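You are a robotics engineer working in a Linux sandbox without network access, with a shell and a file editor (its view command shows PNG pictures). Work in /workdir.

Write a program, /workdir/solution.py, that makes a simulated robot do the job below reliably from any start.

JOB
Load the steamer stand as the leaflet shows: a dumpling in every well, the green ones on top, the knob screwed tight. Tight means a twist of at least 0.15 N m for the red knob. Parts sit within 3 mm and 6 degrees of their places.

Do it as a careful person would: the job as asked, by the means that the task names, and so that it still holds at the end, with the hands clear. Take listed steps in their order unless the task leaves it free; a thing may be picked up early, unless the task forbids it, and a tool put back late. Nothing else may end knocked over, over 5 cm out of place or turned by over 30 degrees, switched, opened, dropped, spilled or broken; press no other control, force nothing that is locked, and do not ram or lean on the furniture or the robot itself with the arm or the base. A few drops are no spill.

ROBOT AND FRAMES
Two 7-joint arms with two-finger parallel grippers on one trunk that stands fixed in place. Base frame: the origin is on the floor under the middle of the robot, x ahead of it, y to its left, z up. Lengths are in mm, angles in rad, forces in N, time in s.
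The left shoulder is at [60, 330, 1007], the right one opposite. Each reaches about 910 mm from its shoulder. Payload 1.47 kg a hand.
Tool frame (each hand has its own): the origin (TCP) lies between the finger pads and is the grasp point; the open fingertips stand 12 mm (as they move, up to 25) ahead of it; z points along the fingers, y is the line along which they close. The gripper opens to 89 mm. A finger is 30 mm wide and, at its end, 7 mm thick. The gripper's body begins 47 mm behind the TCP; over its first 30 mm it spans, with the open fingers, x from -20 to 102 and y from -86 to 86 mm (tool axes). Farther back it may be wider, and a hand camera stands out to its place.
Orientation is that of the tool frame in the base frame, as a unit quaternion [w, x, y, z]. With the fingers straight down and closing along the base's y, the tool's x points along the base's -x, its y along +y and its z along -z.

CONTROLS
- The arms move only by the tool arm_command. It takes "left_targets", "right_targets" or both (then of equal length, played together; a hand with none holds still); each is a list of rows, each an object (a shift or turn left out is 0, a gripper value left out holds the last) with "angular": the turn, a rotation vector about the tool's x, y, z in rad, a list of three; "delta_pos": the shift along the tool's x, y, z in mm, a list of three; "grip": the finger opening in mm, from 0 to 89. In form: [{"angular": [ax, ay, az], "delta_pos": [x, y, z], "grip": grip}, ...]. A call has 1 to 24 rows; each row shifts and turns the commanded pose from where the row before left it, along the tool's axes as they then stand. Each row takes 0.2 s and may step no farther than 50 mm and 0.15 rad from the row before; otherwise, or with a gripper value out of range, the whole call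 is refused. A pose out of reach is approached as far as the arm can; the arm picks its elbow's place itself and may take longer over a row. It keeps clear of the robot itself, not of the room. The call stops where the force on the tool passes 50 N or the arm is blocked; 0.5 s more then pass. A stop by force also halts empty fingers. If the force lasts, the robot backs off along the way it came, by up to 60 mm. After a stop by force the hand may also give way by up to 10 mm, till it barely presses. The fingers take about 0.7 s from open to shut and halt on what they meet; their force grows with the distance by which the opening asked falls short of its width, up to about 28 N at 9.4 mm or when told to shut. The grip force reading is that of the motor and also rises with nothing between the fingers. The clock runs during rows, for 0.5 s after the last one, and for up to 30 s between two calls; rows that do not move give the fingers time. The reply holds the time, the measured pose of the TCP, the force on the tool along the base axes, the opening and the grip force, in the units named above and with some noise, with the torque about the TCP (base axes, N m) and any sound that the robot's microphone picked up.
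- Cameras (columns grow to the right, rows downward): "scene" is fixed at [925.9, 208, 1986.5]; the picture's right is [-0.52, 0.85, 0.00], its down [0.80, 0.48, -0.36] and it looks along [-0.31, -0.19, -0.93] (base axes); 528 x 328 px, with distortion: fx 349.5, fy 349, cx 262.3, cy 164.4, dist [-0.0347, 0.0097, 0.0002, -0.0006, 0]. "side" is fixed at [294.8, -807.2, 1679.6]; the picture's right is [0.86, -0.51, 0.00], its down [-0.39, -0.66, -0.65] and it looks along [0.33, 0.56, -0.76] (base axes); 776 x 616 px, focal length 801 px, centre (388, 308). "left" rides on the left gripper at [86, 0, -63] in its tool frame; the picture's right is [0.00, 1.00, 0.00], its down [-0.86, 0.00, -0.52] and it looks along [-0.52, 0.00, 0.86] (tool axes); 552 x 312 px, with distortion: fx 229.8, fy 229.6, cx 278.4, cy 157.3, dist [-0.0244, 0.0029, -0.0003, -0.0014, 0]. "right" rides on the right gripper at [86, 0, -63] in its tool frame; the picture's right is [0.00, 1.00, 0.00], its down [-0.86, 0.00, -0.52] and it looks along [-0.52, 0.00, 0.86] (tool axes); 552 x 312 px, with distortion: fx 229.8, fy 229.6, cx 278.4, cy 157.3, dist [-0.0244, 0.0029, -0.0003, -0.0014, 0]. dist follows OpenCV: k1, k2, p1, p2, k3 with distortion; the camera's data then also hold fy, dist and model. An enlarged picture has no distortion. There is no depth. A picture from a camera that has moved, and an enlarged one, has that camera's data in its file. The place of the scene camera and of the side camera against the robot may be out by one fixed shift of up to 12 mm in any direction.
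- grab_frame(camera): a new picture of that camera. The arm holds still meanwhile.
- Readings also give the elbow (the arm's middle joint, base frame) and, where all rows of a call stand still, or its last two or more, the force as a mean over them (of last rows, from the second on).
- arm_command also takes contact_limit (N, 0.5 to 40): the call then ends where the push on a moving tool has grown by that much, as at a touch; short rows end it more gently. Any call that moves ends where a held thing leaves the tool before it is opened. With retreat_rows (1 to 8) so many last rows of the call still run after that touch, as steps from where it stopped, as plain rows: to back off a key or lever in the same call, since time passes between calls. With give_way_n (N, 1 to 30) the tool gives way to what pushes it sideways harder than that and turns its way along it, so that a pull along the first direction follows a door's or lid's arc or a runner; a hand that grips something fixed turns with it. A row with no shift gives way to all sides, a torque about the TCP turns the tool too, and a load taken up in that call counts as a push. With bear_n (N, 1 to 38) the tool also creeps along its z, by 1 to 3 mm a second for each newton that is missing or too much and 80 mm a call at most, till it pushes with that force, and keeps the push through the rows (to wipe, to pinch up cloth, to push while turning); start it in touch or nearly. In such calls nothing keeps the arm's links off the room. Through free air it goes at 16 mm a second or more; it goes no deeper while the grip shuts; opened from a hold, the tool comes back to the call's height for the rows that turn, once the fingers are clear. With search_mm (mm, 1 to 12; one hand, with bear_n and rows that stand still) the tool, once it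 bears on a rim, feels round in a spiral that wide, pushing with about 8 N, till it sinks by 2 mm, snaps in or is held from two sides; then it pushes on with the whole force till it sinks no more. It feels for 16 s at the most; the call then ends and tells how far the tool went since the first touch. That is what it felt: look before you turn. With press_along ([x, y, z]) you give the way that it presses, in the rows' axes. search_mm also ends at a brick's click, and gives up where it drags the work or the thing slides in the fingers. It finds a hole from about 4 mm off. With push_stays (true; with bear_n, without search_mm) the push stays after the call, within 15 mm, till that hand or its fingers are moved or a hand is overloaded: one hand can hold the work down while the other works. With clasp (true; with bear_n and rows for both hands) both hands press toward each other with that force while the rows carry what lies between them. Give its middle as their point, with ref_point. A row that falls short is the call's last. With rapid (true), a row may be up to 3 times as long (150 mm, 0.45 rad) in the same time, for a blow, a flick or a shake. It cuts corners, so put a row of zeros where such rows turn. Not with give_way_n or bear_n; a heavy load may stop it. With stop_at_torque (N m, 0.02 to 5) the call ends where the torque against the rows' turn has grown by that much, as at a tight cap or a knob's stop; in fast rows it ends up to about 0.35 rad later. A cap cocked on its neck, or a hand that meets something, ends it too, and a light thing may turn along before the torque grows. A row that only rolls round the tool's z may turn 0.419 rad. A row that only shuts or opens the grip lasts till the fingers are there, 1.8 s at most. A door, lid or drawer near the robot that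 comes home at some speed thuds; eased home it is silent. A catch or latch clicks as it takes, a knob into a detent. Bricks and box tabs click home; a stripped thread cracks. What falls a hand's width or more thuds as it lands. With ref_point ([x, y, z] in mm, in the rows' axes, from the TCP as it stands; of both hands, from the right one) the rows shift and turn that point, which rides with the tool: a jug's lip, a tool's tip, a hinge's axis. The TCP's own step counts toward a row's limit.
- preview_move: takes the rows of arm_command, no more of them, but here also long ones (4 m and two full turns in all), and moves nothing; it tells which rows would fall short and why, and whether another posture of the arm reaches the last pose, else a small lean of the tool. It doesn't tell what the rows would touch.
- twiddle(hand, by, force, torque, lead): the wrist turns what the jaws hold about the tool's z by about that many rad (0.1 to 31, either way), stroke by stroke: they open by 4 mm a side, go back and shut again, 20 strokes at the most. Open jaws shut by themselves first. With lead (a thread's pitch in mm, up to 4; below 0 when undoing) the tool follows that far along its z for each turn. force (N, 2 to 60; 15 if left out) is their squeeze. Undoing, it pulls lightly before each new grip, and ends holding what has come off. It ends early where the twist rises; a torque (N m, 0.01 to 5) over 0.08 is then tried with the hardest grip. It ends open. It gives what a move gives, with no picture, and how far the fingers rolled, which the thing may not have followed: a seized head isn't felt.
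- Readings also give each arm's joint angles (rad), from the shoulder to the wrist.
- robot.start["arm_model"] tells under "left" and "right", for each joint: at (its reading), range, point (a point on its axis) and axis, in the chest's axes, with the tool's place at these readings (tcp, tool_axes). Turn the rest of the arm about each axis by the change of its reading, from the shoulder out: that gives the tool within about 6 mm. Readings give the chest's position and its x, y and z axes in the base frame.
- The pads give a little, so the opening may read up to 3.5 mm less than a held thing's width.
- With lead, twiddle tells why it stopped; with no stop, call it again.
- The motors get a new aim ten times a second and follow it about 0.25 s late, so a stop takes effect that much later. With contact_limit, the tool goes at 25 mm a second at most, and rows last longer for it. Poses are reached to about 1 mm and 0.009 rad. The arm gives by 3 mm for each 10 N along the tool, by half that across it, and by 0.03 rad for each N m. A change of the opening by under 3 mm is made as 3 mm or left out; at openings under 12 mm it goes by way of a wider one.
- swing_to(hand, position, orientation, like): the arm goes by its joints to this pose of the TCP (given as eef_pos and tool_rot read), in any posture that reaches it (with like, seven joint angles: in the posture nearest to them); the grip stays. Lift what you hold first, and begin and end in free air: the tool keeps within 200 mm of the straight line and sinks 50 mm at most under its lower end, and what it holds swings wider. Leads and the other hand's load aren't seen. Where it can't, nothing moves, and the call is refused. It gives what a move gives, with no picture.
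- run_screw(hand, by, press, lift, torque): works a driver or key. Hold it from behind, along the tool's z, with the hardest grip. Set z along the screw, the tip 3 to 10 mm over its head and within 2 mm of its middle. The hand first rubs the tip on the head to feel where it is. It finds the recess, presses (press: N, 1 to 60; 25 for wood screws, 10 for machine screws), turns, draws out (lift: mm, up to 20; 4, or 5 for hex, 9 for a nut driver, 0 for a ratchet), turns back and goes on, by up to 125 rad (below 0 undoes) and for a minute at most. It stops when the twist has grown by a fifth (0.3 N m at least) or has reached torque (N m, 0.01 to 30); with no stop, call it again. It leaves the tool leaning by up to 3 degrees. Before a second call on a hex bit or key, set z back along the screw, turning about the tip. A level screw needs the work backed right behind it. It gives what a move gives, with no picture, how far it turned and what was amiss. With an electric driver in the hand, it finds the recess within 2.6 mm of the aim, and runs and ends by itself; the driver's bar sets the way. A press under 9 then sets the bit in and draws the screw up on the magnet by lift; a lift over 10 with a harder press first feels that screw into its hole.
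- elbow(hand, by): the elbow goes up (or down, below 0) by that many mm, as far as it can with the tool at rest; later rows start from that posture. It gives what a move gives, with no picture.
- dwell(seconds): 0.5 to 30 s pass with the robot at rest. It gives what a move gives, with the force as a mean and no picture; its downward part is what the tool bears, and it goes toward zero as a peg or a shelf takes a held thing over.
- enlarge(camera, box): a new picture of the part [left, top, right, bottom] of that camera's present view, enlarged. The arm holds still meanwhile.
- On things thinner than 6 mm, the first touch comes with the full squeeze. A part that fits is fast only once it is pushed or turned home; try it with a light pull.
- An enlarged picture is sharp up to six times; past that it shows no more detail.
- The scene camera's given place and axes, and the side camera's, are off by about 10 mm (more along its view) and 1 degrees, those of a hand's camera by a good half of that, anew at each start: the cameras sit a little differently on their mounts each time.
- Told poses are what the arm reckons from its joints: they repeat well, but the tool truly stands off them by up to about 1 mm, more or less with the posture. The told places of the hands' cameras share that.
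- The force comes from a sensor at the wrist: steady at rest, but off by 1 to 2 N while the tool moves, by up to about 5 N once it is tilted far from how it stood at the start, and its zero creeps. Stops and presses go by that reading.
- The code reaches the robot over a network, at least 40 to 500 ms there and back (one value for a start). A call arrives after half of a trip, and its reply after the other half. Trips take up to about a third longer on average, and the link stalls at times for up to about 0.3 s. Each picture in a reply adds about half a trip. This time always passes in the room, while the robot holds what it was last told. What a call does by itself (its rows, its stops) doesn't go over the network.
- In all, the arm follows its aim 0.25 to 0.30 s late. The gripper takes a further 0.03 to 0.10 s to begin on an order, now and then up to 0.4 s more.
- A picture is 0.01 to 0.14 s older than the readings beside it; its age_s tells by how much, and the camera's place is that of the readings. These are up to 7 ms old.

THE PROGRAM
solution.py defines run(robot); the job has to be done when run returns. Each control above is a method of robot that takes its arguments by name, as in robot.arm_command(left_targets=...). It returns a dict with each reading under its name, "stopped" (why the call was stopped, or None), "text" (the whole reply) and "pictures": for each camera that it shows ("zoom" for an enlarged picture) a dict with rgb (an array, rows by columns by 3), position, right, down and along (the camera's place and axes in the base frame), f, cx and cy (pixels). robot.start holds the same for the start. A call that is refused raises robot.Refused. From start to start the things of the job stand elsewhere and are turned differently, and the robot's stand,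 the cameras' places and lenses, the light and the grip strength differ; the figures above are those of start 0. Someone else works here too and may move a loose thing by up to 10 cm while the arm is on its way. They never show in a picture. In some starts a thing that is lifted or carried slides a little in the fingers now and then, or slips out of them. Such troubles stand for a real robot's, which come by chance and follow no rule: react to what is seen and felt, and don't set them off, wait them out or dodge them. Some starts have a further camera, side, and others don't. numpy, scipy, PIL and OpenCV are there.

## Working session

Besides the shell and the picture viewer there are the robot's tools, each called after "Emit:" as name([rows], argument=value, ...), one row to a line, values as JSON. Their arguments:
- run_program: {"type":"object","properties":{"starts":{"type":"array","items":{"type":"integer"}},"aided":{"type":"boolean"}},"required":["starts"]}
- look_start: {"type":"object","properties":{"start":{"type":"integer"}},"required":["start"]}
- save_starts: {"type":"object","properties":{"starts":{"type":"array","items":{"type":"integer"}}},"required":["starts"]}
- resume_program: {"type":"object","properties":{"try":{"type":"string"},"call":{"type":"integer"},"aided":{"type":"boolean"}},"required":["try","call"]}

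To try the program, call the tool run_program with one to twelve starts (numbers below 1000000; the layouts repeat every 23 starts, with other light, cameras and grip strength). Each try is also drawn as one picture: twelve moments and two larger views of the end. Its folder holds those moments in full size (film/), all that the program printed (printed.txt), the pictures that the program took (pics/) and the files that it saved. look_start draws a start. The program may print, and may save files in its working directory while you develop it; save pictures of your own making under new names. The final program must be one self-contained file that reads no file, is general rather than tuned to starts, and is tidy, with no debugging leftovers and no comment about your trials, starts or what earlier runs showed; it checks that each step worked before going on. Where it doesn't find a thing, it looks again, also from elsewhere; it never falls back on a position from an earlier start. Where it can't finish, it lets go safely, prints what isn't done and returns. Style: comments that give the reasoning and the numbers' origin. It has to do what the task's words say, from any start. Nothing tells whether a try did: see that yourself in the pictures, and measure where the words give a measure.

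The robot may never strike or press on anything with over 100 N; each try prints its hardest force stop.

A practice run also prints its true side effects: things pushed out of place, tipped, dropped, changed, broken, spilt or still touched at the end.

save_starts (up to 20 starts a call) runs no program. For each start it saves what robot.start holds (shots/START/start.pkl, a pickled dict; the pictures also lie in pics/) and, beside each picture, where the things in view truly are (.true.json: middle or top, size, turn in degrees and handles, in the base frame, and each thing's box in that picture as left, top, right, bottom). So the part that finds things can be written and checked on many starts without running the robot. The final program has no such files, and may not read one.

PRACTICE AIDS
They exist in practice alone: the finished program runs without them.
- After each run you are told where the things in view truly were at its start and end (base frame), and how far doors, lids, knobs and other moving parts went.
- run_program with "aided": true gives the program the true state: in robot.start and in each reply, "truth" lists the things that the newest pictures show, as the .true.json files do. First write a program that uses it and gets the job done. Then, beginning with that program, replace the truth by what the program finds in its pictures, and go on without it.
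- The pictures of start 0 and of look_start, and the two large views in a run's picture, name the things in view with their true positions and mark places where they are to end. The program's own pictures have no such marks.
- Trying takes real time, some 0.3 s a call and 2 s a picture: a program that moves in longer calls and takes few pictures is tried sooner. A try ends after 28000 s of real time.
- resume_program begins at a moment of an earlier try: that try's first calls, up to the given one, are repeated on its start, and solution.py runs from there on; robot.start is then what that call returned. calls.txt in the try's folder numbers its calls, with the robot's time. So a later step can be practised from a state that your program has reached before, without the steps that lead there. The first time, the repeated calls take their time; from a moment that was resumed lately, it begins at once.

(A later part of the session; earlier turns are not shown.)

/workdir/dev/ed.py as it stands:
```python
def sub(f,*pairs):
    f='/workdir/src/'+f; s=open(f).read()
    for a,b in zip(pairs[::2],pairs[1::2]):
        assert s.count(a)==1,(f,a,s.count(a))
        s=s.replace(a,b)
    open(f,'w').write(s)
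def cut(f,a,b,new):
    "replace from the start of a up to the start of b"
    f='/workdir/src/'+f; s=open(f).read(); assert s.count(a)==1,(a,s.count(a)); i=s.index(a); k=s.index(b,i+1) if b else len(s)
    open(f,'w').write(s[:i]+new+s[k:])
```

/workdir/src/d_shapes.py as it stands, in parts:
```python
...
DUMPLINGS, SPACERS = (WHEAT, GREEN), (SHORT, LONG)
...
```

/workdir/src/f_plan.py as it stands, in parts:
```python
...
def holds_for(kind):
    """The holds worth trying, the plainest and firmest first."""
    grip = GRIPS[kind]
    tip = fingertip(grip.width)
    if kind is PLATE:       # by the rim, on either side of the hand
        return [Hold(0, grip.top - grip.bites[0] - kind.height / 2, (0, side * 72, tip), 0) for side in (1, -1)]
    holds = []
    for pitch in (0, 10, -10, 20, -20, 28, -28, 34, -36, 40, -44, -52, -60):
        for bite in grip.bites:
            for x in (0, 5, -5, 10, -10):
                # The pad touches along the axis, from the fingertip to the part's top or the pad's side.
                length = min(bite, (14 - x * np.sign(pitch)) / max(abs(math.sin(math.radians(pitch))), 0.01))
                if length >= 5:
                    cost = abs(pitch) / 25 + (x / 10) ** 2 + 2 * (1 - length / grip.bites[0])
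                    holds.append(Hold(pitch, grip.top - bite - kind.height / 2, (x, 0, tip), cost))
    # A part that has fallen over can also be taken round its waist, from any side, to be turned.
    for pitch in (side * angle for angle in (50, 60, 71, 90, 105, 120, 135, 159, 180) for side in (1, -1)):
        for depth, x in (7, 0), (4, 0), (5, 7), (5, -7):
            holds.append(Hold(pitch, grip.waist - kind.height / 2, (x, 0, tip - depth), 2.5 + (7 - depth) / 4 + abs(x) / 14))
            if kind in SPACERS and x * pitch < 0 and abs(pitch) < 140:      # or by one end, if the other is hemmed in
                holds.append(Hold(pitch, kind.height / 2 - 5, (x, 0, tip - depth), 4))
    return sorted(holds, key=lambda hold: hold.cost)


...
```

```bash
cd /workdir && cat src/d_shapes.py; cat dev/w2.py; cat dev/build.py
```

```text
# ----------------------------------------------------------------------------------------------
# The parts, and how their outlines are fitted to pictures
# ----------------------------------------------------------------------------------------------
# Colours, as tests on View.tone: a is redness, b blueness and l lightness, all 0 for the board.
def is_wheat(a, b, l):
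    return (a > -0.27) & (a < -0.09) & (a + b > -0.10) & (a + b < 0.08) & (l > -0.7)


def is_green(a, b, l):
    return (a < -0.33) & (a + b < -0.40)


def is_brass(a, b, l):
    return (b < -0.42) & (a > -0.22) & (a < 0.45)


def is_black(a, b, l):
    return (l < -0.05) & (b > 0.19) & (a < -0.12) & (a + b > -0.03) | (l < -1.2) & (a + b > -0.2) & (a < 0.3)


def is_red(a, b, l):
    return (a > 0.40) & (b < 0.30 + 0.15 * a)


def is_steel(a, b, l):
    return (a < -0.13) & (b > 0.15) & (a + b > -0.07) & (l > -0.2)


def is_cloth(a, b, l):
    return (a < -0.10) & (a > -0.40) & (a + b < -0.06)


def is_wood(a, b, l):
    return (a > -0.13) & (a < 0.22) & (abs(b) < 0.30)


def lathe(profile, spacing=6.0):
    """Points about this far apart on the surface that a profile sweeps round the z axis."""
    steps = [np.linspace(a, b, math.ceil(math.dist(a, b) / spacing), endpoint=False) for a, b in zip(profile, profile[1:])]
    return np.concatenate([ring(r, max(round(2 * math.pi * r / spacing), 1)) + UP * h
                           for r, h in [*np.concatenate(steps), profile[-1]]])


@dataclass(eq=False)
class Kind:
    """A part of round section.  Each piece is a convex profile of (radius, height) pairs."""
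    name: str
    pieces: list
    colour: object = None
    trust: tuple = (0.25, -0.25)       # what a mm of its colour, and of another, counts towards being inside

    def __post_init__(self):
        self.radius, self.height = np.concatenate(self.pieces).max(0)
        self.rings = [np.concatenate([ring(r, 48) + UP * (h - self.height / 2) for r, h in piece])
                      for piece in self.pieces]
        self.shell = np.concatenate([lathe([(0, piece[0][1]), *piece, (0, piece[-1][1])])
                                     for piece in self.pieces]) - UP * self.height / 2


BUN = [[(14, 0), (17.4, 4.7), (18.8, 10.6), (17.7, 17), (14.4, 22.6), (7.9, 27), (0, 29)]]
WHEAT, GREEN = Kind("wheat dumpling", BUN, is_wheat, (0.04, -0.08)), Kind("green dumpling", BUN, is_green)
SHORT = Kind("short spacer", [[(10, 0), (10, 22)]], is_black, (0.15, 0.0))      # their sides mirror the board
LONG = Kind("long spacer", [[(10, 0), (10, 38)]], is_brass, (0.15, 0.0))
KNOB = Kind("knob", [[(10.4, 0), (10.4, 17)], [(15.7, 17), (15.7, 28.5), (14.4, 30)]], is_red)
PLATE = Kind("plate", [[(73, 17)]], is_steel)      # the rim alone: the wall below it mirrors the table
FOOT = Kind("stand", [[(63.5, 5), (0, 12)]], is_steel)
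ROD = Kind("rod", [[(4, 0), (4, 28.7), (2.8, 30)]])                    # its top 30 mm
DUMPLINGS, SPACERS = (WHEAT, GREEN), (SHORT, LONG)
WELLS = ring(43, 4) + UP * (4 - PLATE.height / 2)                      # their floors, from a plate's centre
VENTS = np.array([well + ring(8, 6, bearing(well)) for well in WELLS])  # six dark holes in each
PLATE.shell = np.concatenate([lathe([(71, 0), (73.5, 17), (70, 17), (69, 5)]), lathe([(11, HUB), (6, HUB)]),
                              *(well + UP * PLATE.height / 2 + ring(21, 22) + UP * 4 for well in WELLS)]) - UP * PLATE.height / 2
FOOT.shell = np.concatenate([lathe([(64, 5), (10, 12)], 8), lathe([(4.2, 12), (4.2, 169)], 5)]) - UP * FOOT.height / 2


@dataclass(eq=False)
class Thing:
    kind: Kind
    centre: np.ndarray         # half way up its axis
    frame: np.ndarray          # z is its axis
    match: float = 0.0         # the share of its outline that the pictures bore out
    sure: bool = False         # whether it is known which way up it lies
    misses: int = 0            # how often the hand has failed to take it
    moves: int = 0             # how often it has been set aside

    @property
    def axis(self):
        return self.frame[:, 2]

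    def place(self, points):
        return self.centre + points @ self.frame.T

    def carried(self, p, R):
        """Where it is in the base frame, if it is given in a frame of this pose."""
        return replace(self, centre=p + R @ self.centre, frame=R @ self.frame)

    def seen_from(self, p, R):
        return self.carried(-R.T @ p, R.T)

    def moved(self, x, match=0.0):
        """Shifted by x[:3] and turned by the rotation vector x[3:]."""
        return replace(self, centre=self.centre + x[:3], frame=Rotation.from_rotvec(x[3:]).as_matrix() @ self.frame, match=match)

    def bottom(self):
        return self.place(self.kind.shell)[:, 2].min()


def standing(kind, point, floor, yaw=0.0):
    return Thing(kind, np.r_[point[:2], floor + kind.height / 2], turn(UP, yaw))


def outline(view, thing, count=72):
    """Visible points on a thing's silhouette: in space, in the picture, and their outward normals."""
    hulls, rows = [], []
    for rings in thing.kind.rings:
        points = thing.place(rings)
        uv = view.project(points)
        order = cv2.convexHull(uv.astype(np.float32), returnPoints=False)[:, 0]
        hulls.append(np.c_[points, uv][np.r_[order, order[0]]])
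    loops = list(hulls)
    facing = unit(view.C - thing.centre) @ thing.axis
    if thing.kind in (SHORT, LONG, ROD) and abs(facing) > 0.65:      # a flat end's rim stands out all round
        end = slice(-48, None) if facing > 0 else slice(0, 48)
        order = cv2.convexHull(uv[end].astype(np.float32), returnPoints=False)[:, 0]
        loops.append(np.c_[points, uv][end][np.r_[order, order[0]]])
    for hull in loops:
        steps = np.diff(hull, axis=0)
        along = np.r_[0, np.cumsum(np.hypot(steps[:, 3], steps[:, 4]) + 1e-6)]
        t = (np.arange(count) + 0.5) / count * along[-1]
        i = np.searchsorted(along, t) - 1
        row = np.c_[hull[i] + steps[i] * ((t - along[i]) / np.diff(along)[i])[:, None], unit(steps[i][:, [4, 3]] * [1, -1])]
        for other in hulls if len(hulls) > 1 else []:
            if other is not hull:
                contour = other[:, 3:].astype(np.float32)
                row = row[[cv2.pointPolygonTest(contour, tuple(uv), True) < -1 for uv in row[:, 3:5]]]
        rows.append(row)
    rows = np.concatenate(rows)
    rows = rows[view.shows(rows[:, 3:5])]
    return rows[:, :3], rows[:, 3:5], rows[:, 5:]


def seek_edges(view, kind, uv, normal, scale, reach):
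    """Along each normal, the likeliest edge within `reach` mm: its offset in mm and its strength, 0..1."""
    t = np.arange(-math.ceil(reach * scale) - 3, math.ceil(reach * scale) + 3.1, 0.5)
    lines = uv[:, None] + t[:, None] * normal[:, None]
    aside = normal[:, None, ::-1] * [1, -1]
    tone = sum(sample(view.tone, lines + k * aside) for k in (-1, 0, 1)) / 3
    step = np.linalg.norm((tone[:, 4:] - tone[:, :-4]) * TONE_WEIGHTS, axis=-1)
    strength, t = step / (step + 0.15), t[2:-2]
    score = strength - 0.1 * abs(t) / (reach * scale) - 9 * (abs(t) > reach * scale)
    if kind.colour:
        inside = kind.colour(*np.moveaxis(tone[:, 2:-2], -1, 0))
        score += np.cumsum(np.where(inside, *kind.trust), 1) * 0.5 / scale
    if kind is WHEAT:      # it is as pale as flour and cloth, but smooth: its edge is the first from inside
        score[:, 7:] -= np.maximum.accumulate(strength, 1)[:, :-7]
    best = score.argmax(1)
    near = abs(np.arange(len(t)) - best[:, None]) <= 4
    # Halfway up a step is found in plain intensities; logarithms would pull it towards the dark side.
    plain = sample(view.rgb, lines)
    rise = np.linalg.norm(plain[:, 3:-1] - plain[:, 1:-3], axis=-1)
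    return peak_place(rise * near, t, 4) / scale, (strength * near).max(1)


def fit_outline(views, guess, slack, reaches=(6, 4, 2, 1.2), tolerance=0.6, axes=np.eye(3)):
    """Move and tilt a thing until its silhouettes lie on the pictures' edges.

    `slack` says how far it may plausibly be from the guess: mm along the three axes, then degrees of tilt."""
    thing = replace(guess, match=0.0)
    firmness = np.eye(6) / math.radians(slack[3]) ** 2
    firmness[:3, :3] = axes / np.square(slack[:3]) @ axes.T
    for reach in reaches:
        rows, offsets, weights = [], [], []
        for view in views:
            points, uv, normal = outline(view, thing)
            if len(uv) >= 12:
                scale = float(view.scale(thing.centre))
                offset, strength = seek_edges(view, thing.kind, uv, normal, scale, reach)
                out = np.c_[normal, -((uv - view.centre) * normal).sum(1) / view.f] @ view.A.T
                out *= (view.scale(points) / scale)[:, None]
                rows.append(np.c_[out, np.cross(points - thing.centre, out)])
                offsets.append(offset)
                weights.append(np.clip((strength - 0.2) / 0.2, 0, 1))
        if not rows:
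            return thing
        rows, offsets, weights = map(np.concatenate, (rows, offsets, weights))
        strayed = np.r_[thing.centre - guess.centre, np.cross(guess.axis, thing.axis)]
        x = np.zeros(6)
        for spread in np.maximum(reach * np.array([1, 0.5, 0.3, 0.2, 0.2]), 0.3):
            w = weights / (1 + ((offsets - rows @ x) / spread) ** 2) ** 2       # edge points err by about 1 mm
            x = np.linalg.solve(rows.T @ (w[:, None] * rows) + firmness + np.diag([0, 0, 0, 3, 3, 3]),
                                rows.T @ (w * offsets) - firmness @ strayed)
        thing = thing.moved(x, (weights / (1 + ((offsets - rows @ x) / tolerance) ** 4)).mean())
    return thing


def best_loop(scores):
    """One column in each row of a table that closes on itself, so that scores are high and jumps small."""
    jumps, total, steps = np.arange(-6, 7), 0 * scores[0], []
    for row in np.vstack([scores] * 3):       # three laps, so that the middle one joins up
        options = np.array([np.roll(total, jump) - 0.012 * jump ** 2 for jump in jumps])
        steps.append(jumps[options.argmax(0)])
        total = options.max(0) + row
    path = [total.argmax()]
    for step in steps[:0:-1]:
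        path.append((path[-1] - step[path[-1]]) % len(total))
    return np.array(path[::-1][len(scores):2 * len(scores)])


def tangent_planes(view, centre):
    """Trace a dumpling within 5 mm of `centre`.  Returns the normals of planes that touch it and pass
    through the camera, and how far they lie from `centre`."""
    sight, radii = unit(centre - view.C), np.arange(10, 25, 0.1)
    rays = ring(1, 120) @ swing(sight).T
    points = centre + radii[:, None] * rays[:, None]
    tone = np.mean([sample(view.tone, view.project(points + aside * np.cross(sight, rays)[:, None]))
                    for aside in np.linspace(-0.4, 0.4, 5)], 0)
    step = np.linalg.norm((np.roll(tone, 2, 1) - np.roll(tone, -2, 1)) * TONE_WEIGHTS, axis=-1)
    shown = view.shows(view.project(points))
    strength = step / (step + 0.1) * shown * (abs(radii - 17.5) < 7.2)
    # Its inside is smooth, so an edge counts less if another lies between it and the middle.
    inner = np.maximum.accumulate(strength * (radii > 12), 1)
    path = best_loop(strength - 0.5 * np.pad(inner, ((0, 0), (8, 0)))[:, :-8])
    seen = ndimage.minimum_filter1d(shown[np.arange(len(rays)), path], 5, mode="wrap")
    extent = (rays[seen] @ rays[seen].T * radii[path[seen]]).max(1, initial=0)
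    normals = unit(rays[seen] - np.outer(extent / np.linalg.norm(centre - view.C), sight))
    return normals, normals @ (view.C - centre)


def weigh_axes(view, centre, axes):
    """How well a dumpling with each of these axes matches its silhouette (0..1), and where its centre then is."""
    normals, extents = tangent_planes(view, centre)
    if len(normals) < 40:
        return np.zeros(len(axes)), np.tile(centre, (len(axes), 1))
    rises = np.linspace(-1, 1, 801)
    support = (np.c_[np.sqrt(1 - rises ** 2), rises] @ (np.array(BUN[0]) - [0, WHEAT.height / 2]).T).max(1)
    excess, sight = extents - np.interp(axes @ normals.T, rises, support), unit(centre - view.C)
    fits = np.ones_like(excess)
    for _ in range(4):      # the shift is free, as arm and camera err by more than the shapes differ
        firmness = np.einsum("ak,ki,kj->aij", fits ** 2, normals, normals) + 0.3 * np.outer(sight, sight)
        shifts = apply(np.linalg.inv(firmness), (fits ** 2 * excess) @ normals)
        fits = 1 / (1 + ((excess - shifts @ normals.T) / 0.4) ** 2)
    return fits.mean(1), centre + shifts


def fit_part(view, guess, slack):
    """A small part's place from one close view, its height and the way it lies being known."""
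    fit = fit_outline([view], guess, (slack, slack, 0.3, 0.3))
    if guess.kind in DUMPLINGS:        # round shapes are traced more truly than they are fitted
        (match,), (centre,) = weigh_axes(view, fit.centre, fit.axis[None])
        fit = replace(fit, centre=view.at_height(view.project(centre), guess.centre[2]), match=match)
    # A spacer mirrors what is round it, so its outline alone may have to do.
    return fit if coloured_share([view], fit) > 0.3 or fit.kind in SPACERS and fit.match > 0.6 else replace(fit, match=0.0)


def coloured_share(views, thing):
    """How much of the thing's inside has its kind's colour."""
    shares = []
    for view in views:
        uv = outline(view, thing)[1]
        middle = view.project(thing.centre)
        uv = np.concatenate([middle + k * (uv - middle) for k in (0.6, 0.7, 0.8)])
        uv = uv[view.shows(uv)]
        smooth = sample(view.contrast, uv) < 0.08 + 0.08 / view.scale(thing.centre)
        shares.append(thing.kind.colour(*sample(view.tone, uv).T) & (smooth | (thing.kind is not WHEAT)))
    return np.concatenate(shares + [[False]]).mean()


def dark_spots(view, scale):
    """Centres of the spots that are of a vent's size (2.4 mm) and darker than all round them."""
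    grey = view.rgb.mean(2)
    around = cv2.morphologyEx(grey, cv2.MORPH_CLOSE, disc(2.5 * scale))
    dark = 1 - grey / (around + 1)
    count, labels, stats, _ = cv2.connectedComponentsWithStats((dark > 0.2).astype(np.uint8))
    size, area = stats[:, 2:4].max(1) / scale, stats[:, 4] / scale ** 2
    keep = np.nonzero((area > 0.5) & (size < 5) & (np.arange(count) > 0))[0]
    return np.reshape(ndimage.center_of_mass(dark - 0.15, labels, keep), (-1, 2))[:, ::-1]


def fit_vents(views, guess, slack, reach=12.0):
    """Fit a plate's pose to its vents, sought within `reach` mm of the guess.  Its match is their count.

    `slack`: mm along x, y and z, degrees of tilt and of yaw."""
    pairs = []
    for view in views:
        spots = dark_spots(view, float(view.scale(guess.centre)))
        for vents in VENTS if len(spots) >= 4 else []:
            uv, scale = view.project(guess.place(vents)), view.scale(guess.place(vents[0]))
            shifts = (spots[:, None] - uv).reshape(-1, 2)
            shifts = shifts[np.linalg.norm(shifts, axis=1) < reach * scale]
            if len(shifts):
                miss, nearest = cKDTree(spots).query(uv + shifts[:, None])
                best = np.minimum(miss, 2 * scale).sum(1).argmin()
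                hit = miss[best] < 2 * scale
                if hit.sum() >= 4:          # a hexagon that is off by one side shares two corners only
                    pairs.append((view, vents[hit], spots[nearest[best, hit]], scale))
    if not pairs:
        return replace(guess, match=0)
    firmness = 1 / np.r_[slack[:3], np.radians([slack[3], slack[3], slack[4]])]
    errors = lambda x: np.concatenate([(v.project(guess.moved(x).place(P)) - uv) / s for v, P, uv, s in pairs])
    x = least_squares(lambda x: np.r_[errors(x).ravel(), 0.3 * firmness * x], np.zeros(6), loss="soft_l1",
                      f_scale=0.3, x_scale=[1, 1, 1, 0.02, 0.02, 0.02]).x
    return guess.moved(x, (np.linalg.norm(errors(x), axis=1) < 1.2).sum())


def disc(radius):
    return cv2.getStructuringElement(cv2.MORPH_ELLIPSE, (2 * max(round(radius), 1) + 1,) * 2)


from lib import *
import time
# which way round is the end hold?
for h in S.HOLDS[S.LONG]:
    if h.cost==4 and abs(h.pitch)==90:
        p,R=h.poses(np.zeros(3),np.eye(3)); print(h.pitch,h.spot,'ends in tool',R.T@(S.UP*19-p),R.T@(-S.UP*19-p))
def show(p,t0): print('  ',p and (p.thing.kind.name,p.arm.name,p.thing.centre.round(),p.hold.pitch,p.hold.height,np.round(p.hold.spot),p.final,p.goal.centre.round(),round(S.tilt_of(p.goal.axis)),round(p.mark,1)),round(time.time()-t0,1))
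for r in '031_start3','031_start4':
    j=job([s for s in states(r) if len(s['load'])==2][0]); j.inspect=lambda t:j.swap(t,S.replace(t,sure=True))
    t0=time.time(); show(j.forestall(),t0)
    for k in range(4):
        t0=time.time(); p=j.choose(S.WHEAT); show(p,t0); j.loose.remove(p.thing); j.load.append(S.standing(S.WHEAT,p.goal.centre,806.5))
j=job([s for s in states('031_start7') if len(s['load'])==2][0]); k=[t for t in job(states('031_start7')[-1]).loose if t.kind is S.KNOB][0]
j.loose=[t for t in j.loose if t.kind is not S.KNOB]+[k]; j.inspect=lambda t:j.swap(t,S.replace(t,sure=True)); t0=time.time(); show(j.forestall(),t0)
j=job([s for s in states('031_start8') if len(s['load'])==12][1]); j.inspect=lambda t:j.swap(t,S.replace(t,sure=True,misses=0)); t0=time.time(); show(j.choose(S.LONG),t0)
import glob,sys,re
src=''.join(open(f).read() for f in sorted(glob.glob('/workdir/src/*.py')))
if 'final' in sys.argv:
    src=''.join(l for l in src.splitlines(True) if not l.rstrip().endswith('#DBG'))
for a in sys.argv[1:]:
    if a.endswith('.py'): src+=open(a).read()
open('/workdir/solution.py','w').write(src.rstrip()+'\n'); compile(src,'s','exec'); print(len(src.splitlines()),'lines')
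```

```bash
cd /workdir && python3 - <<'E'
import sys; sys.path.insert(0,'dev')
from ed import *
sub('f_plan.py','kind in SPACERS and x * pitch < 0','kind in SPACERS and x * pitch > 0')
E
python3 dev/build.py && timeout 550 python3 dev/w2.py 2>&1 | cut -c1-220; df -h /workdir | tail -1; free -m
```

```text
1991 lines
90 (7, 0, 19.999636362434252) ends in tool [ 2.  0. 20.] [40.  0. 20.]
-90 (-7, 0, 19.999636362434252) ends in tool [-2.  0. 20.] [-40.   0.  20.]
   None 0.7
   ('wheat dumpling', 'left', array([661., -97., 784.]), -10, np.float64(-4.5), array([ 0.,  0., 24.]), True, array([708.,  56., 828.]), 10, np.float64(-4.4)) 3.4
   ('wheat dumpling', 'left', array([ 728., -169.,  783.]), -36, np.float64(-4.5), array([-10.,   0.,  24.]), True, array([708., 117., 828.]), 10, np.float64(-6.2)) 2.3
   ('wheat dumpling', 'left', array([ 560., -170.,  784.]), -10, np.float64(-4.5), array([-5.,  0., 24.]), True, array([647.,  56., 822.]), 0, np.float64(-1.3)) 1.8
   ('wheat dumpling', 'right', array([561., -96., 785.]), -135, np.float64(-2.0), array([ 0.,  0., 20.]), False, array([ 585., -100.,  789.]), 71, np.float64(-8.0)) 1.0
   None 2.1
   ('wheat dumpling', 'right', array([608., -79., 784.]), -10, np.float64(-6.5), array([-5.,  0., 24.]), True, array([708.,   9., 828.]), 10, np.float64(-3.7)) 4.0
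   ('wheat dumpling', 'left', array([549., -58., 784.]), -10, np.float64(-6.5), array([ 0.,  0., 24.]), True, array([708.,  70., 828.]), 10, np.float64(-3.2)) 4.5
   ('wheat dumpling', 'right', array([ 667., -138.,  784.]), -10, np.float64(-4.5), array([-5.,  0., 24.]), True, array([647.,   9., 822.]), 0, np.float64(-1.2)) 2.6
   ('wheat dumpling', 'left', array([ 572., -135.,  784.]), -10, np.float64(-4.5), array([-5.,  0., 24.]), True, array([647.,  70., 822.]), 0, np.float64(-1.2)) 2.7
   ('knob', 'left', array([829.,  64., 774.]), 28, np.float64(5.5), array([-10.,   0.,  25.]), False, array([525., 140., 784.]), 0, np.float64(-4.6)) 9.5
   ('long spacer', 'right', array([ 766., -143.,  769.]), -105, np.float64(0.0), array([-7.,  0., 20.]), False, array([525.,  50., 779.]), 90, np.float64(-14.7)) 10.1
/dev/vda        252G  2.0G   80G   3% /
               total        used        free      shared  buff/cache   available
Mem:            3984         329        3564          13         311        3654
Swap:              0           0           0
```

Emit:
run_program(starts=[3,4,5,7,10,21,19,13,0,2], aided=true)

```text
start 3: the program ran to its end; ended at 1863 s after 1071 calls; force stops 0; side effects: none; picture: runs/033_start3/film.png
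truly, at the start (base frame, mm): steamer stand middle [678.0, 90.0, 853.0], turned -90.0 degrees; short spacer middle [774.0, 29.0, 780.0], turned 26.0 degrees; steamer plate middle [678.0, 611.0, 777.0], turned 150.0 degrees; wheat dumpling middle [560.0, -95.0, 783.0], turned 153.0 degrees; wheat dumpling middle [659.0, -241.0, 783.0], turned 71.0 degrees; wheat dumpling middle [562.0, -164.0, 783.0], turned 81.0 degrees; wheat dumpling middle [726.0, -168.0, 783.0], turned 137.0 degrees; long spacer middle [564.0, -20.0, 788.0], turned -56.0 degrees; steamer plate middle [616.0, 402.0, 777.0], turned -70.0 degrees; wheat dumpling middle [657.0, -308.0, 783.0], turned 71.0 degrees; wheat dumpling middle [669.0, -391.0, 779.0], turned 118.0 degrees; wheat dumpling middle [744.0, -253.0, 783.0], turned 18.0 degrees; wheat dumpling middle [659.0, -96.0, 783.0], turned -101.0 degrees; long spacer middle [555.0, 173.0, 788.0], turned -23.0 degrees; steamer plate middle [700.0, 254.0, 777.0], turned -50.0 degrees; spinach dumpling middle [586.0, -270.0, 783.0], turned -105.0 degrees
truly, at the end (base frame, mm): steamer stand middle [679.0, 89.0, 853.0], turned -90.0 degrees; short spacer middle [678.0, 89.0, 792.0], turned 15.0 degrees; steamer plate middle [679.0, 89.0, 903.0], turned 91.0 degrees; wheat dumpling middle [649.0, 58.0, 821.0], turned 158.0 degrees; wheat dumpling middle [711.0, 119.0, 867.0], turned 8.0 degrees; wheat dumpling middle [711.0, 59.0, 867.0], turned 100.0 degrees; wheat dumpling middle [650.0, 119.0, 821.0], turned 176.0 degrees; long spacer middle [680.0, 89.0, 876.0], turned -35.0 degrees; steamer plate middle [679.0, 89.0, 857.0], turned -90.0 degrees; wheat dumpling middle [710.0, 119.0, 821.0], turned 16.0 degrees; wheat dumpling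 middle [649.0, 119.0, 867.0], turned -159.0 degrees; wheat dumpling middle [649.0, 58.0, 867.0], turned 57.0 degrees; wheat dumpling middle [711.0, 58.0, 821.0], turned 21.0 degrees; long spacer middle [678.0, 89.0, 830.0], turned -22.0 degrees; steamer plate middle [679.0, 89.0, 811.0], turned -90.0 degrees; spinach dumpling middle [710.0, 119.0, 913.0], turned -79.0 degrees
Step 15: the fingers missed the green dumpling.
Step 20: the knob is not on the rod.
Step 20: the stand is not to be seen.
Step 20: the stand is not to be seen.
Step 20: no knob can be reached.
Step 20: no knob can be reached.
Step 20: no knob can be reached.
Step 20: no knob can be reached.
Step 20: no knob can be reached.
Step 20: no knob can be reached.
Step 20: no knob can be reached.
Step 20: no knob can be reached.
Not finished: the knob could not be put on.
Still to go on: knob.
real 1781

start 4: the program ran to its end; ended at 1829 s after 1021 calls; force stops 0; side effects: none; picture: runs/033_start4/film.png
truly, at the start (base frame, mm): steamer stand middle [678.0, 40.0, 853.0], turned -90.0 degrees; short spacer middle [570.0, 128.0, 780.0], turned 157.0 degrees; steamer plate middle [673.0, 587.0, 777.0], turned 150.0 degrees; wheat dumpling middle [573.0, -135.0, 783.0], turned -103.0 degrees; wheat dumpling middle [659.0, -291.0, 783.0], turned 71.0 degrees; wheat dumpling middle [550.0, -58.0, 783.0], turned -153.0 degrees; wheat dumpling middle [695.0, -479.0, 774.0], turned 16.0 degrees; long spacer middle [551.0, 25.0, 788.0], turned -97.0 degrees; steamer plate middle [616.0, 352.0, 777.0], turned -70.0 degrees; wheat dumpling middle [608.0, -79.0, 783.0], turned 87.0 degrees; wheat dumpling middle [727.0, -216.0, 783.0], turned 164.0 degrees; wheat dumpling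 middle [598.0, -439.0, 779.0], turned 148.0 degrees; wheat dumpling middle [668.0, -138.0, 783.0], turned 164.0 degrees; long spacer middle [607.0, -204.0, 788.0], turned -145.0 degrees; steamer plate middle [700.0, 204.0, 777.0], turned -50.0 degrees; spinach dumpling middle [731.0, -151.0, 783.0], turned 42.0 degrees
truly, at the end (base frame, mm): steamer stand middle [677.0, 40.0, 853.0], turned -90.0 degrees; short spacer middle [678.0, 40.0, 914.0], turned -172.0 degrees; steamer plate middle [677.0, 41.0, 903.0], turned 179.0 degrees; wheat dumpling middle [646.0, 71.0, 821.0], turned -94.0 degrees; wheat dumpling middle [708.0, 71.0, 867.0], turned 76.0 degrees; wheat dumpling middle [707.0, 70.0, 821.0], turned -141.0 degrees; wheat dumpling middle [646.0, 72.0, 867.0], turned -108.0 degrees; long spacer middle [676.0, 40.0, 830.0], turned -101.0 degrees; steamer plate middle [677.0, 41.0, 857.0], turned -91.0 degrees; wheat dumpling middle [706.0, 10.0, 821.0], turned 112.0 degrees; wheat dumpling middle [708.0, 11.0, 867.0], turned -174.0 degrees; wheat dumpling middle [647.0, 10.0, 867.0], turned -144.0 degrees; wheat dumpling middle [646.0, 11.0, 821.0], turned 169.0 degrees; long spacer middle [677.0, 40.0, 876.0], turned -128.0 degrees; steamer plate middle [677.0, 41.0, 811.0], turned -90.0 degrees; spinach dumpling middle [705.0, 10.0, 913.0], turned 42.0 degrees
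Not finished: the knob could not be put on.
Still to go on: knob.
real 1838

start 5: the program ran to its end; ended at 1535 s after 930 calls; force stops 0; side effects: none; picture: runs/033_start5/film.png
truly, at the start (base frame, mm): steamer stand middle [628.0, -60.0, 853.0], turned -90.0 degrees; short spacer middle [539.0, -203.0, 780.0], turned -77.0 degrees; steamer plate middle [610.0, 458.0, 777.0], turned -165.0 degrees; wheat dumpling middle [672.0, -226.0, 783.0], turned 168.0 degrees; wheat dumpling middle [609.0, -391.0, 783.0], turned 71.0 degrees; wheat dumpling middle [537.0, -251.0, 783.0], turned 104.0 degrees; wheat dumpling middle [722.0, -332.0, 783.0], turned -144.0 degrees; long spacer middle [591.0, -161.0, 788.0], turned 139.0 degrees; steamer plate middle [566.0, 252.0, 777.0], turned -70.0 degrees; wheat dumpling middle [607.0, -458.0, 783.0], turned 71.0 degrees; wheat dumpling middle [540.0, -320.0, 783.0], turned -154.0 degrees; wheat dumpling middle [670.0, -576.0, 774.0], turned 62.0 degrees; wheat dumpling middle [609.0, -246.0, 783.0], turned -101.0 degrees; long spacer middle [510.0, -168.0, 788.0], turned -80.0 degrees; steamer plate middle [650.0, 104.0, 777.0], turned -50.0 degrees; spinach dumpling middle [522.0, -424.0, 783.0], turned -54.0 degrees
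truly, at the end (base frame, mm): steamer stand middle [626.0, -61.0, 853.0], turned -96.0 degrees; short spacer middle [627.0, -61.0, 914.0], turned -46.0 degrees; steamer plate middle [626.0, -60.0, 857.0], turned 84.0 degrees; wheat dumpling middle [660.0, -33.0, 821.0], turned 155.0 degrees; wheat dumpling middle [659.0, -34.0, 867.0], turned 106.0 degrees; wheat dumpling middle [653.0, -94.0, 821.0], turned 139.0 degrees; wheat dumpling middle [593.0, -87.0, 821.0], turned -124.0 degrees; long spacer middle [626.0, -61.0, 830.0], turned -60.0 degrees; steamer plate middle [626.0, -60.0, 811.0], turned -96.0 degrees; wheat dumpling middle [653.0, -94.0, 867.0], turned 101.0 degrees; wheat dumpling middle [598.0, -27.0, 821.0], turned -118.0 degrees; wheat dumpling middle [592.0, -88.0, 867.0], turned -157.0 degrees; wheat dumpling middle [599.0, -27.0, 867.0], turned -87.0 degrees; long spacer middle [626.0, -61.0, 876.0], turned -73.0 degrees; steamer plate middle [626.0, -61.0, 903.0], turned -96.0 degrees; spinach dumpling middle [653.0, -94.0, 913.0], turned -24.0 degrees
Step 2: the fingers met something on the way to the plate.
Step 4: the wheat dumpling may not sit in the middle of its well.
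Step 12: the fingers met something on the way to the wheat dumpling.
Step 14: a plate is not where it was.
The stand is loaded and its knob is tight.
real 1789

start 7: the program ran to its end; ended at 1180 s after 694 calls; force stops 0; side effects: none; picture: runs/033_start7/film.png
truly, at the start (base frame, mm): steamer stand middle [628.0, 40.0, 853.0], turned -90.0 degrees; short spacer middle [510.0, 220.0, 780.0], turned -95.0 degrees; steamer plate middle [708.0, 573.0, 777.0], turned 161.0 degrees; wheat dumpling middle [702.0, -117.0, 783.0], turned 171.0 degrees; wheat dumpling middle [662.0, -415.0, 783.0], turned 5.0 degrees; wheat dumpling middle [529.0, -116.0, 783.0], turned -82.0 degrees; wheat dumpling middle [613.0, -296.0, 783.0], turned -89.0 degrees; long spacer middle [722.0, 15.0, 788.0], turned 102.0 degrees; steamer plate middle [566.0, 352.0, 777.0], turned -70.0 degrees; wheat dumpling middle [728.0, -412.0, 783.0], turned -79.0 degrees; wheat dumpling middle [529.0, -198.0, 783.0], turned 97.0 degrees; wheat dumpling middle [700.0, -250.0, 783.0], turned -14.0 degrees; wheat dumpling middle [689.0, -352.0, 783.0], turned 65.0 degrees; long spacer middle [496.0, -69.0, 788.0], turned 117.0 degrees; steamer plate middle [650.0, 204.0, 777.0], turned -50.0 degrees; spinach dumpling middle [608.0, -414.0, 783.0], turned -1.0 degrees
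truly, at the end (base frame, mm): steamer stand middle [628.0, 40.0, 853.0], turned -90.0 degrees; short spacer middle [510.0, 220.0, 780.0], turned -95.0 degrees; steamer plate middle [628.0, 40.0, 903.0], turned 90.0 degrees; wheat dumpling middle [658.0, 9.0, 821.0], turned -164.0 degrees; wheat dumpling middle [598.0, 9.0, 867.0], turned 40.0 degrees; wheat dumpling middle [658.0, 70.0, 821.0], turned -62.0 degrees; wheat dumpling middle [660.0, 10.0, 867.0], turned -49.0 degrees; long spacer middle [628.0, 40.0, 830.0], turned 69.0 degrees; steamer plate middle [629.0, 40.0, 857.0], turned -90.0 degrees; wheat dumpling middle [599.0, 70.0, 868.0], turned -40.0 degrees; wheat dumpling middle [598.0, 9.0, 821.0], turned 167.0 degrees; wheat dumpling middle [598.0, 70.0, 822.0], turned 37.0 degrees; wheat dumpling middle [660.0, 70.0, 867.0], turned 93.0 degrees; long spacer middle [628.0, 40.0, 876.0], turned 112.0 degrees; steamer plate middle [628.0, 39.0, 811.0], turned -90.0 degrees; spinach dumpling middle [598.0, 10.0, 913.0], turned 39.0 degrees
Step 16: a part slipped out of the fingers.
Step 18: no green dumpling can be reached.
Step 18: no green dumpling can be reached.
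Step 18: no green dumpling can be reached.
Step 18: no green dumpling can be reached.
Step 18: no green dumpling can be reached.
Step 18: no green dumpling can be reached.
Step 18: no green dumpling can be reached.
Step 18: no green dumpling can be reached.
Step 18: no green dumpling can be reached.
Step 18: no green dumpling can be reached.
Step 18: no green dumpling can be reached.
Step 18: no green dumpling can be reached.
Not finished: the green dumpling could not be put on.
Still to go on: green dumpling, short spacer, knob.
real 1241

start 10: the program ran to its end; ended at 1508 s after 1047 calls; force stops 0; side effects: none; picture: runs/033_start10/film.png
truly, at the start (base frame, mm): steamer stand middle [678.0, 40.0, 853.0], turned -90.0 degrees; short spacer middle [558.0, 176.0, 780.0], turned 156.0 degrees; steamer plate middle [743.0, 565.0, 777.0], turned 47.0 degrees; wheat dumpling middle [730.0, -151.0, 783.0], turned 73.0 degrees; wheat dumpling middle [659.0, -291.0, 783.0], turned 71.0 degrees; wheat dumpling middle [587.0, -151.0, 783.0], turned 104.0 degrees; wheat dumpling middle [764.0, -258.0, 783.0], turned 31.0 degrees; long spacer middle [546.0, 20.0, 788.0], turned -152.0 degrees; steamer plate middle [616.0, 352.0, 777.0], turned -70.0 degrees; wheat dumpling middle [635.0, -369.0, 783.0], turned -139.0 degrees; wheat dumpling middle [648.0, -110.0, 783.0], turned -83.0 degrees; wheat dumpling middle [753.0, -331.0, 783.0], turned -23.0 degrees; wheat dumpling middle [562.0, -86.0, 783.0], turned -156.0 degrees; long spacer middle [571.0, -214.0, 788.0], turned 47.0 degrees; steamer plate middle [700.0, 204.0, 777.0], turned -50.0 degrees; spinach dumpling middle [556.0, -312.0, 783.0], turned 77.0 degrees
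truly, at the end (base frame, mm): steamer stand middle [678.0, 39.0, 853.0], turned -90.0 degrees; short spacer middle [678.0, 39.0, 792.0], turned 142.0 degrees; steamer plate middle [678.0, 40.0, 903.0], turned 0.0 degrees; wheat dumpling middle [648.0, 9.0, 821.0], turned 78.0 degrees; wheat dumpling middle [709.0, 71.0, 867.0], turned 106.0 degrees; wheat dumpling middle [648.0, 68.0, 821.0], turned 94.0 degrees; wheat dumpling middle [709.0, 10.0, 867.0], turned 57.0 degrees; long spacer middle [678.0, 39.0, 830.0], turned -156.0 degrees; steamer plate middle [678.0, 40.0, 857.0], turned -90.0 degrees; wheat dumpling middle [648.0, 71.0, 867.0], turned -98.0 degrees; wheat dumpling middle [707.0, 8.0, 821.0], turned -75.0 degrees; wheat dumpling middle [649.0, 9.0, 867.0], turned 31.0 degrees; wheat dumpling middle [709.0, 68.0, 821.0], turned -139.0 degrees; long spacer middle [678.0, 40.0, 876.0], turned 80.0 degrees; steamer plate middle [678.0, 39.0, 811.0], turned -90.0 degrees; spinach dumpling middle [708.0, 10.0, 913.0], turned 107.0 degrees
Step 12: a part slipped out of the fingers.
Not finished: the knob could not be put on.
Still to go on: knob.
real 1561

start 21: the program ran to its end; ended at 4725 s after 2759 calls; force stops 0; side effects: st ball0 on the floor; picture: runs/033_start21/film.png
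truly, at the start (base frame, mm): steamer stand middle [678.0, 40.0, 853.0], turned -90.0 degrees; short spacer middle [555.0, 59.0, 780.0], turned -133.0 degrees; steamer plate middle [643.0, 582.0, 777.0], turned 166.0 degrees; wheat dumpling middle [577.0, -211.0, 783.0], turned -140.0 degrees; wheat dumpling middle [659.0, -291.0, 783.0], turned 71.0 degrees; wheat dumpling middle [557.0, 141.0, 783.0], turned 149.0 degrees; wheat dumpling middle [792.0, -164.0, 779.0], turned -71.0 degrees; long spacer middle [663.0, -50.0, 788.0], turned 26.0 degrees; steamer plate middle [616.0, 352.0, 777.0], turned -70.0 degrees; wheat dumpling middle [721.0, -66.0, 783.0], turned 50.0 degrees; wheat dumpling middle [555.0, -55.0, 783.0], turned -121.0 degrees; wheat dumpling middle [571.0, -479.0, 774.0], turned 102.0 degrees; wheat dumpling middle [725.0, -178.0, 783.0], turned 178.0 degrees; long spacer middle [596.0, -108.0, 788.0], turned -119.0 degrees; steamer plate middle [700.0, 204.0, 777.0], turned -50.0 degrees; spinach dumpling middle [549.0, -284.0, 783.0], turned -64.0 degrees
truly, at the end (base frame, mm): steamer stand middle [678.0, 40.0, 853.0], turned -90.0 degrees; short spacer middle [679.0, 41.0, 792.0], turned -113.0 degrees; steamer plate middle [643.0, 582.0, 777.0], turned 166.0 degrees; wheat dumpling middle [590.0, 39.0, 14.0], turned 10.0 degrees; wheat dumpling middle [709.0, 10.0, 867.0], turned 91.0 degrees; wheat dumpling middle [648.0, 10.0, 821.0], turned 141.0 degrees; wheat dumpling middle [647.0, 11.0, 867.0], turned 170.0 degrees; long spacer middle [678.0, 40.0, 830.0], turned -21.0 degrees; steamer plate middle [678.0, 41.0, 857.0], turned -90.0 degrees; wheat dumpling middle [709.0, 9.0, 821.0], turned 84.0 degrees; wheat dumpling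 middle [710.0, 72.0, 821.0], turned -104.0 degrees; wheat dumpling middle [710.0, 71.0, 867.0], turned 158.0 degrees; wheat dumpling middle [648.0, 71.0, 822.0], turned -162.0 degrees; long spacer middle [593.0, -109.0, 788.0], turned -119.0 degrees; steamer plate middle [678.0, 41.0, 811.0], turned -90.0 degrees; spinach dumpling middle [549.0, -284.0, 783.0], turned -64.0 degrees
Step 6: a part slipped out of the fingers.
Step 9: a wheat dumpling is not where it was.
Step 10: a part slipped out of the fingers.
Step 10: a wheat dumpling is not where it was.
Step 10: a wheat dumpling is not where it was.
Step 10: a wheat dumpling is not where it was.
Step 10: a wheat dumpling is not where it was.
Step 10: a wheat dumpling is not where it was.
Step 10: a wheat dumpling is not where it was.
Step 11: a wheat dumpling is not where it was.
Step 12: a wheat dumpling is not where it was.
Step 12: no wheat dumpling is to be seen.
Step 12: a wheat dumpling is not where it was.
Step 12: a wheat dumpling is not where it was.
Step 12: a wheat dumpling is not where it was.
Step 12: a wheat dumpling is not where it was.
Step 12: a wheat dumpling is not where it was.
Step 12: a wheat dumpling is not where it was.
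Step 12: a wheat dumpling is not where it was.
Step 12: a wheat dumpling is not where it was.
Step 12: a wheat dumpling is not where it was.
Step 12: a wheat dumpling is not where it was.
Not finished: the wheat dumpling could not be put on.
Still to go on: wheat dumpling, long spacer, plate, green dumpling, green dumpling, green dumpling, green dumpling, short spacer, knob.
real 4992

start 19: the program ran to its end; ended at 1897 s after 984 calls; force stops 0; side effects: none; picture: runs/033_start19/film.png
truly, at the start (base frame, mm): steamer stand middle [628.0, -10.0, 853.0], turned -90.0 degrees; short spacer middle [719.0, -360.0, 780.0], turned -5.0 degrees; steamer plate middle [692.0, 509.0, 777.0], turned 175.0 degrees; wheat dumpling middle [677.0, -188.0, 783.0], turned -51.0 degrees; wheat dumpling middle [515.0, -266.0, 783.0], turned -35.0 degrees; wheat dumpling middle [523.0, -188.0, 783.0], turned 31.0 degrees; wheat dumpling middle [599.0, -332.0, 783.0], turned -67.0 degrees; long spacer middle [523.0, -72.0, 788.0], turned 155.0 degrees; steamer plate middle [566.0, 302.0, 777.0], turned -70.0 degrees; wheat dumpling middle [655.0, -483.0, 778.0], turned 95.0 degrees; wheat dumpling middle [608.0, -415.0, 783.0], turned 168.0 degrees; wheat dumpling middle [745.0, -413.0, 778.0], turned 9.0 degrees; wheat dumpling middle [609.0, -196.0, 783.0], turned -101.0 degrees; long spacer middle [523.0, 1.0, 788.0], turned -30.0 degrees; steamer plate middle [650.0, 154.0, 777.0], turned -50.0 degrees; spinach dumpling middle [536.0, -336.0, 783.0], turned -81.0 degrees
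truly, at the end (base frame, mm): steamer stand middle [630.0, -7.0, 853.0], turned -95.0 degrees; short spacer middle [629.0, -7.0, 914.0], turned 13.0 degrees; steamer plate middle [630.0, -7.0, 903.0], turned 175.0 degrees; wheat dumpling middle [664.0, 21.0, 821.0], turned -56.0 degrees; wheat dumpling middle [658.0, -40.0, 821.0], turned 1.0 degrees; wheat dumpling middle [657.0, -39.0, 867.0], turned 34.0 degrees; wheat dumpling middle [602.0, 26.0, 821.0], turned -32.0 degrees; long spacer middle [630.0, -7.0, 876.0], turned -174.0 degrees; steamer plate middle [630.0, -7.0, 857.0], turned -96.0 degrees; wheat dumpling middle [597.0, -34.0, 867.0], turned 130.0 degrees; wheat dumpling middle [598.0, -35.0, 821.0], turned -162.0 degrees; wheat dumpling middle [602.0, 27.0, 867.0], turned 73.0 degrees; wheat dumpling middle [664.0, 20.0, 867.0], turned -82.0 degrees; long spacer middle [629.0, -7.0, 830.0], turned -26.0 degrees; steamer plate middle [630.0, -7.0, 811.0], turned -95.0 degrees; spinach dumpling middle [664.0, 20.0, 913.0], turned -46.0 degrees
Step 13: a part slipped out of the fingers.
Step 14: a part slipped out of the fingers.
The stand is loaded and its knob is tight.
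real 2068

start 13: the program ran to its end; ended at 1376 s after 859 calls; force stops 0; side effects: none; picture: runs/033_start13/film.png
truly, at the start (base frame, mm): steamer stand middle [578.0, -10.0, 853.0], turned -90.0 degrees; short spacer middle [457.0, -188.0, 780.0], turned 85.0 degrees; steamer plate middle [600.0, 450.0, 777.0], turned -90.0 degrees; wheat dumpling middle [678.0, -15.0, 783.0], turned -4.0 degrees; wheat dumpling middle [493.0, -491.0, 779.0], turned -113.0 degrees; wheat dumpling middle [462.0, -49.0, 783.0], turned -108.0 degrees; wheat dumpling middle [619.0, -180.0, 783.0], turned 143.0 degrees; long spacer middle [564.0, -329.0, 788.0], turned -160.0 degrees; steamer plate middle [516.0, 302.0, 777.0], turned -70.0 degrees; wheat dumpling middle [573.0, -450.0, 783.0], turned 61.0 degrees; wheat dumpling middle [490.0, -270.0, 783.0], turned -154.0 degrees; wheat dumpling middle [629.0, -337.0, 783.0], turned -145.0 degrees; wheat dumpling middle [521.0, -192.0, 783.0], turned -153.0 degrees; long spacer middle [671.0, -194.0, 788.0], turned -97.0 degrees; steamer plate middle [600.0, 154.0, 777.0], turned -50.0 degrees; spinach dumpling middle [486.0, -336.0, 783.0], turned -81.0 degrees
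truly, at the end (base frame, mm): steamer stand middle [577.0, -10.0, 853.0], turned -98.0 degrees; short spacer middle [577.0, -10.0, 792.0], turned 93.0 degrees; steamer plate middle [577.0, -10.0, 903.0], turned 171.0 degrees; wheat dumpling middle [602.0, -44.0, 867.0], turned -21.0 degrees; wheat dumpling middle [542.0, -36.0, 867.0], turned -21.0 degrees; wheat dumpling middle [611.0, 15.0, 821.0], turned -141.0 degrees; wheat dumpling middle [603.0, -45.0, 821.0], turned 145.0 degrees; long spacer middle [576.0, -10.0, 876.0], turned -136.0 degrees; steamer plate middle [577.0, -10.0, 857.0], turned -99.0 degrees; wheat dumpling middle [552.0, 24.0, 867.0], turned 103.0 degrees; wheat dumpling middle [543.0, -36.0, 821.0], turned -137.0 degrees; wheat dumpling middle [611.0, 16.0, 867.0], turned -118.0 degrees; wheat dumpling middle [552.0, 23.0, 821.0], turned -156.0 degrees; long spacer middle [577.0, -9.0, 830.0], turned -77.0 degrees; steamer plate middle [577.0, -10.0, 811.0], turned -98.0 degrees; spinach dumpling middle [551.0, 25.0, 913.0], turned -54.0 degrees
Step 10: a wheat dumpling is not where it was.
The stand is loaded and its knob is tight.
real 1615

start 0: the program ran to its end; ended at 1619 s after 1130 calls; force stops 1, the hardest at 53 N; side effects: none; picture: runs/033_start0/film.png
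truly, at the start (base frame, mm): steamer stand middle [578.0, 40.0, 853.0], turned -90.0 degrees; short spacer middle [521.0, -64.0, 780.0], turned 129.0 degrees; steamer plate middle [631.0, 582.0, 777.0], turned -67.0 degrees; wheat dumpling middle [630.0, -151.0, 783.0], turned 73.0 degrees; wheat dumpling middle [559.0, -291.0, 783.0], turned 71.0 degrees; wheat dumpling middle [487.0, -151.0, 783.0], turned 104.0 degrees; wheat dumpling middle [655.0, -218.0, 783.0], turned 77.0 degrees; long spacer middle [444.0, -7.0, 788.0], turned 24.0 degrees; steamer plate middle [516.0, 352.0, 777.0], turned -70.0 degrees; wheat dumpling middle [557.0, -358.0, 783.0], turned 71.0 degrees; wheat dumpling middle [622.0, -377.0, 783.0], turned 96.0 degrees; wheat dumpling middle [663.0, -315.0, 783.0], turned -125.0 degrees; wheat dumpling middle [559.0, -146.0, 783.0], turned -101.0 degrees; long spacer middle [603.0, -70.0, 788.0], turned -90.0 degrees; steamer plate middle [600.0, 204.0, 777.0], turned -50.0 degrees; spinach dumpling middle [693.0, -405.0, 779.0], turned 142.0 degrees
truly, at the end (base frame, mm): steamer stand middle [590.0, 125.0, 853.0], turned -66.0 degrees; short spacer middle [590.0, 125.0, 792.0], turned 164.0 degrees; steamer plate middle [590.0, 124.0, 905.0], turned -157.0 degrees; wheat dumpling middle [605.0, 164.0, 822.0], turned 20.0 degrees; wheat dumpling middle [632.0, 105.0, 870.0], turned 145.0 degrees; wheat dumpling middle [575.0, 84.0, 821.0], turned 134.0 degrees; wheat dumpling middle [550.0, 140.0, 821.0], turned 90.0 degrees; long spacer middle [589.0, 125.0, 876.0], turned 41.0 degrees; steamer plate middle [589.0, 125.0, 857.0], turned -67.0 degrees; wheat dumpling middle [574.0, 84.0, 867.0], turned -163.0 degrees; wheat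 dumpling middle [544.0, 102.0, 866.0], turned -152.0 degrees; wheat dumpling middle [621.0, 136.0, 872.0], turned 61.0 degrees; wheat dumpling middle [630.0, 108.0, 821.0], turned -51.0 degrees; long spacer middle [590.0, 125.0, 830.0], turned 111.0 degrees; steamer plate middle [590.0, 124.0, 811.0], turned -66.0 degrees; spinach dumpling middle [611.0, 76.0, 905.0], turned -108.0 degrees
Step 20: stopped in row 2 (right hand): the force on the tool passed its limit at 53 N (the readings are from after the stop); the commanded pose is now the measured one.
Step 20: no knob is to be seen.
Step 20: the stand is not where it was.
Step 20: the knob is not on the rod.
Step 20: the stand is not to be seen.
Step 20: the knob is not on the rod.
Step 20: no knob can be reached.
Step 20: no knob can be reached.
Step 20: no knob can be reached.
Step 20: no knob can be reached.
Step 20: no knob can be reached.
Not finished: the knob could not be put on.
Still to go on: knob.
real 1729

start 2: the program ran to its end; ended at 2635 s after 1714 calls; force stops 0; side effects: st ball6 on the floor; st ball6 does not stay where it was left; picture: runs/033_start2/film.png
truly, at the start (base frame, mm): steamer stand middle [578.0, -10.0, 853.0], turned -90.0 degrees; short spacer middle [703.0, -204.0, 769.0], turned 83.0 degrees; steamer plate middle [581.0, 487.0, 777.0], turned 87.0 degrees; wheat dumpling middle [630.0, -201.0, 783.0], turned 73.0 degrees; wheat dumpling middle [559.0, -341.0, 783.0], turned 71.0 degrees; wheat dumpling middle [556.0, -136.0, 783.0], turned -108.0 degrees; wheat dumpling middle [626.0, -268.0, 783.0], turned 137.0 degrees; long spacer middle [680.0, -239.0, 788.0], turned 70.0 degrees; steamer plate middle [516.0, 302.0, 777.0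], turned -70.0 degrees; wheat dumpling middle [561.0, -420.0, 783.0], turned 123.0 degrees; wheat dumpling middle [490.0, -270.0, 783.0], turned -154.0 degrees; wheat dumpling middle [481.0, -345.0, 783.0], turned 101.0 degrees; wheat dumpling middle [559.0, -196.0, 783.0], turned -101.0 degrees; long spacer middle [467.0, -18.0, 788.0], turned 90.0 degrees; steamer plate middle [600.0, 154.0, 777.0], turned -50.0 degrees; spinach dumpling middle [465.0, -106.0, 783.0], turned 131.0 degrees
truly, at the end (base frame, mm): steamer stand middle [577.0, -9.0, 853.0], turned -90.0 degrees; short spacer middle [703.0, -204.0, 769.0], turned 83.0 degrees; steamer plate middle [581.0, 487.0, 777.0], turned 87.0 degrees; wheat dumpling middle [607.0, -40.0, 821.0], turned 98.0 degrees; wheat dumpling middle [559.0, -341.0, 783.0], turned 71.0 degrees; wheat dumpling middle [609.0, 21.0, 821.0], turned -133.0 degrees; wheat dumpling middle [548.0, 22.0, 822.0], turned 72.0 degrees; long spacer middle [680.0, -239.0, 788.0], turned 70.0 degrees; steamer plate middle [578.0, -10.0, 857.0], turned -91.0 degrees; wheat dumpling middle [609.0, 21.0, 867.0], turned 176.0 degrees; wheat dumpling middle [547.0, -38.0, 822.0], turned 160.0 degrees; wheat dumpling middle [408.0, 247.0, -113894.0], turned 61.0 degrees; wheat dumpling middle [608.0, -41.0, 867.0], turned -124.0 degrees; long spacer middle [578.0, -9.0, 830.0], turned 88.0 degrees; steamer plate middle [577.0, -9.0, 811.0], turned -91.0 degrees; spinach dumpling middle [464.0, -106.0, 783.0], turned 132.0 degrees
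Step 4: a part slipped out of the fingers.
Step 9: a part slipped out of the fingers.
Step 11: a wheat dumpling is not where it was.
Step 11: a wheat dumpling is not where it was.
Step 11: a wheat dumpling is not where it was.
Step 11: a wheat dumpling is not where it was.
Step 11: a wheat dumpling is not where it was.
Step 11: a wheat dumpling is not where it was.
Step 11: a wheat dumpling is not where it was.
Step 11: a wheat dumpling is not where it was.
Step 11: a wheat dumpling is not where it was.
Step 11: a wheat dumpling is not where it was.
Step 11: a wheat dumpling is not where it was.
Step 11: a wheat dumpling is not where it was.
Not finished: the wheat dumpling could not be put on.
Still to go on: wheat dumpling, wheat dumpling, long spacer, plate, green dumpling, green dumpling, green dumpling, green dumpling, short spacer, knob.
real 2813
```

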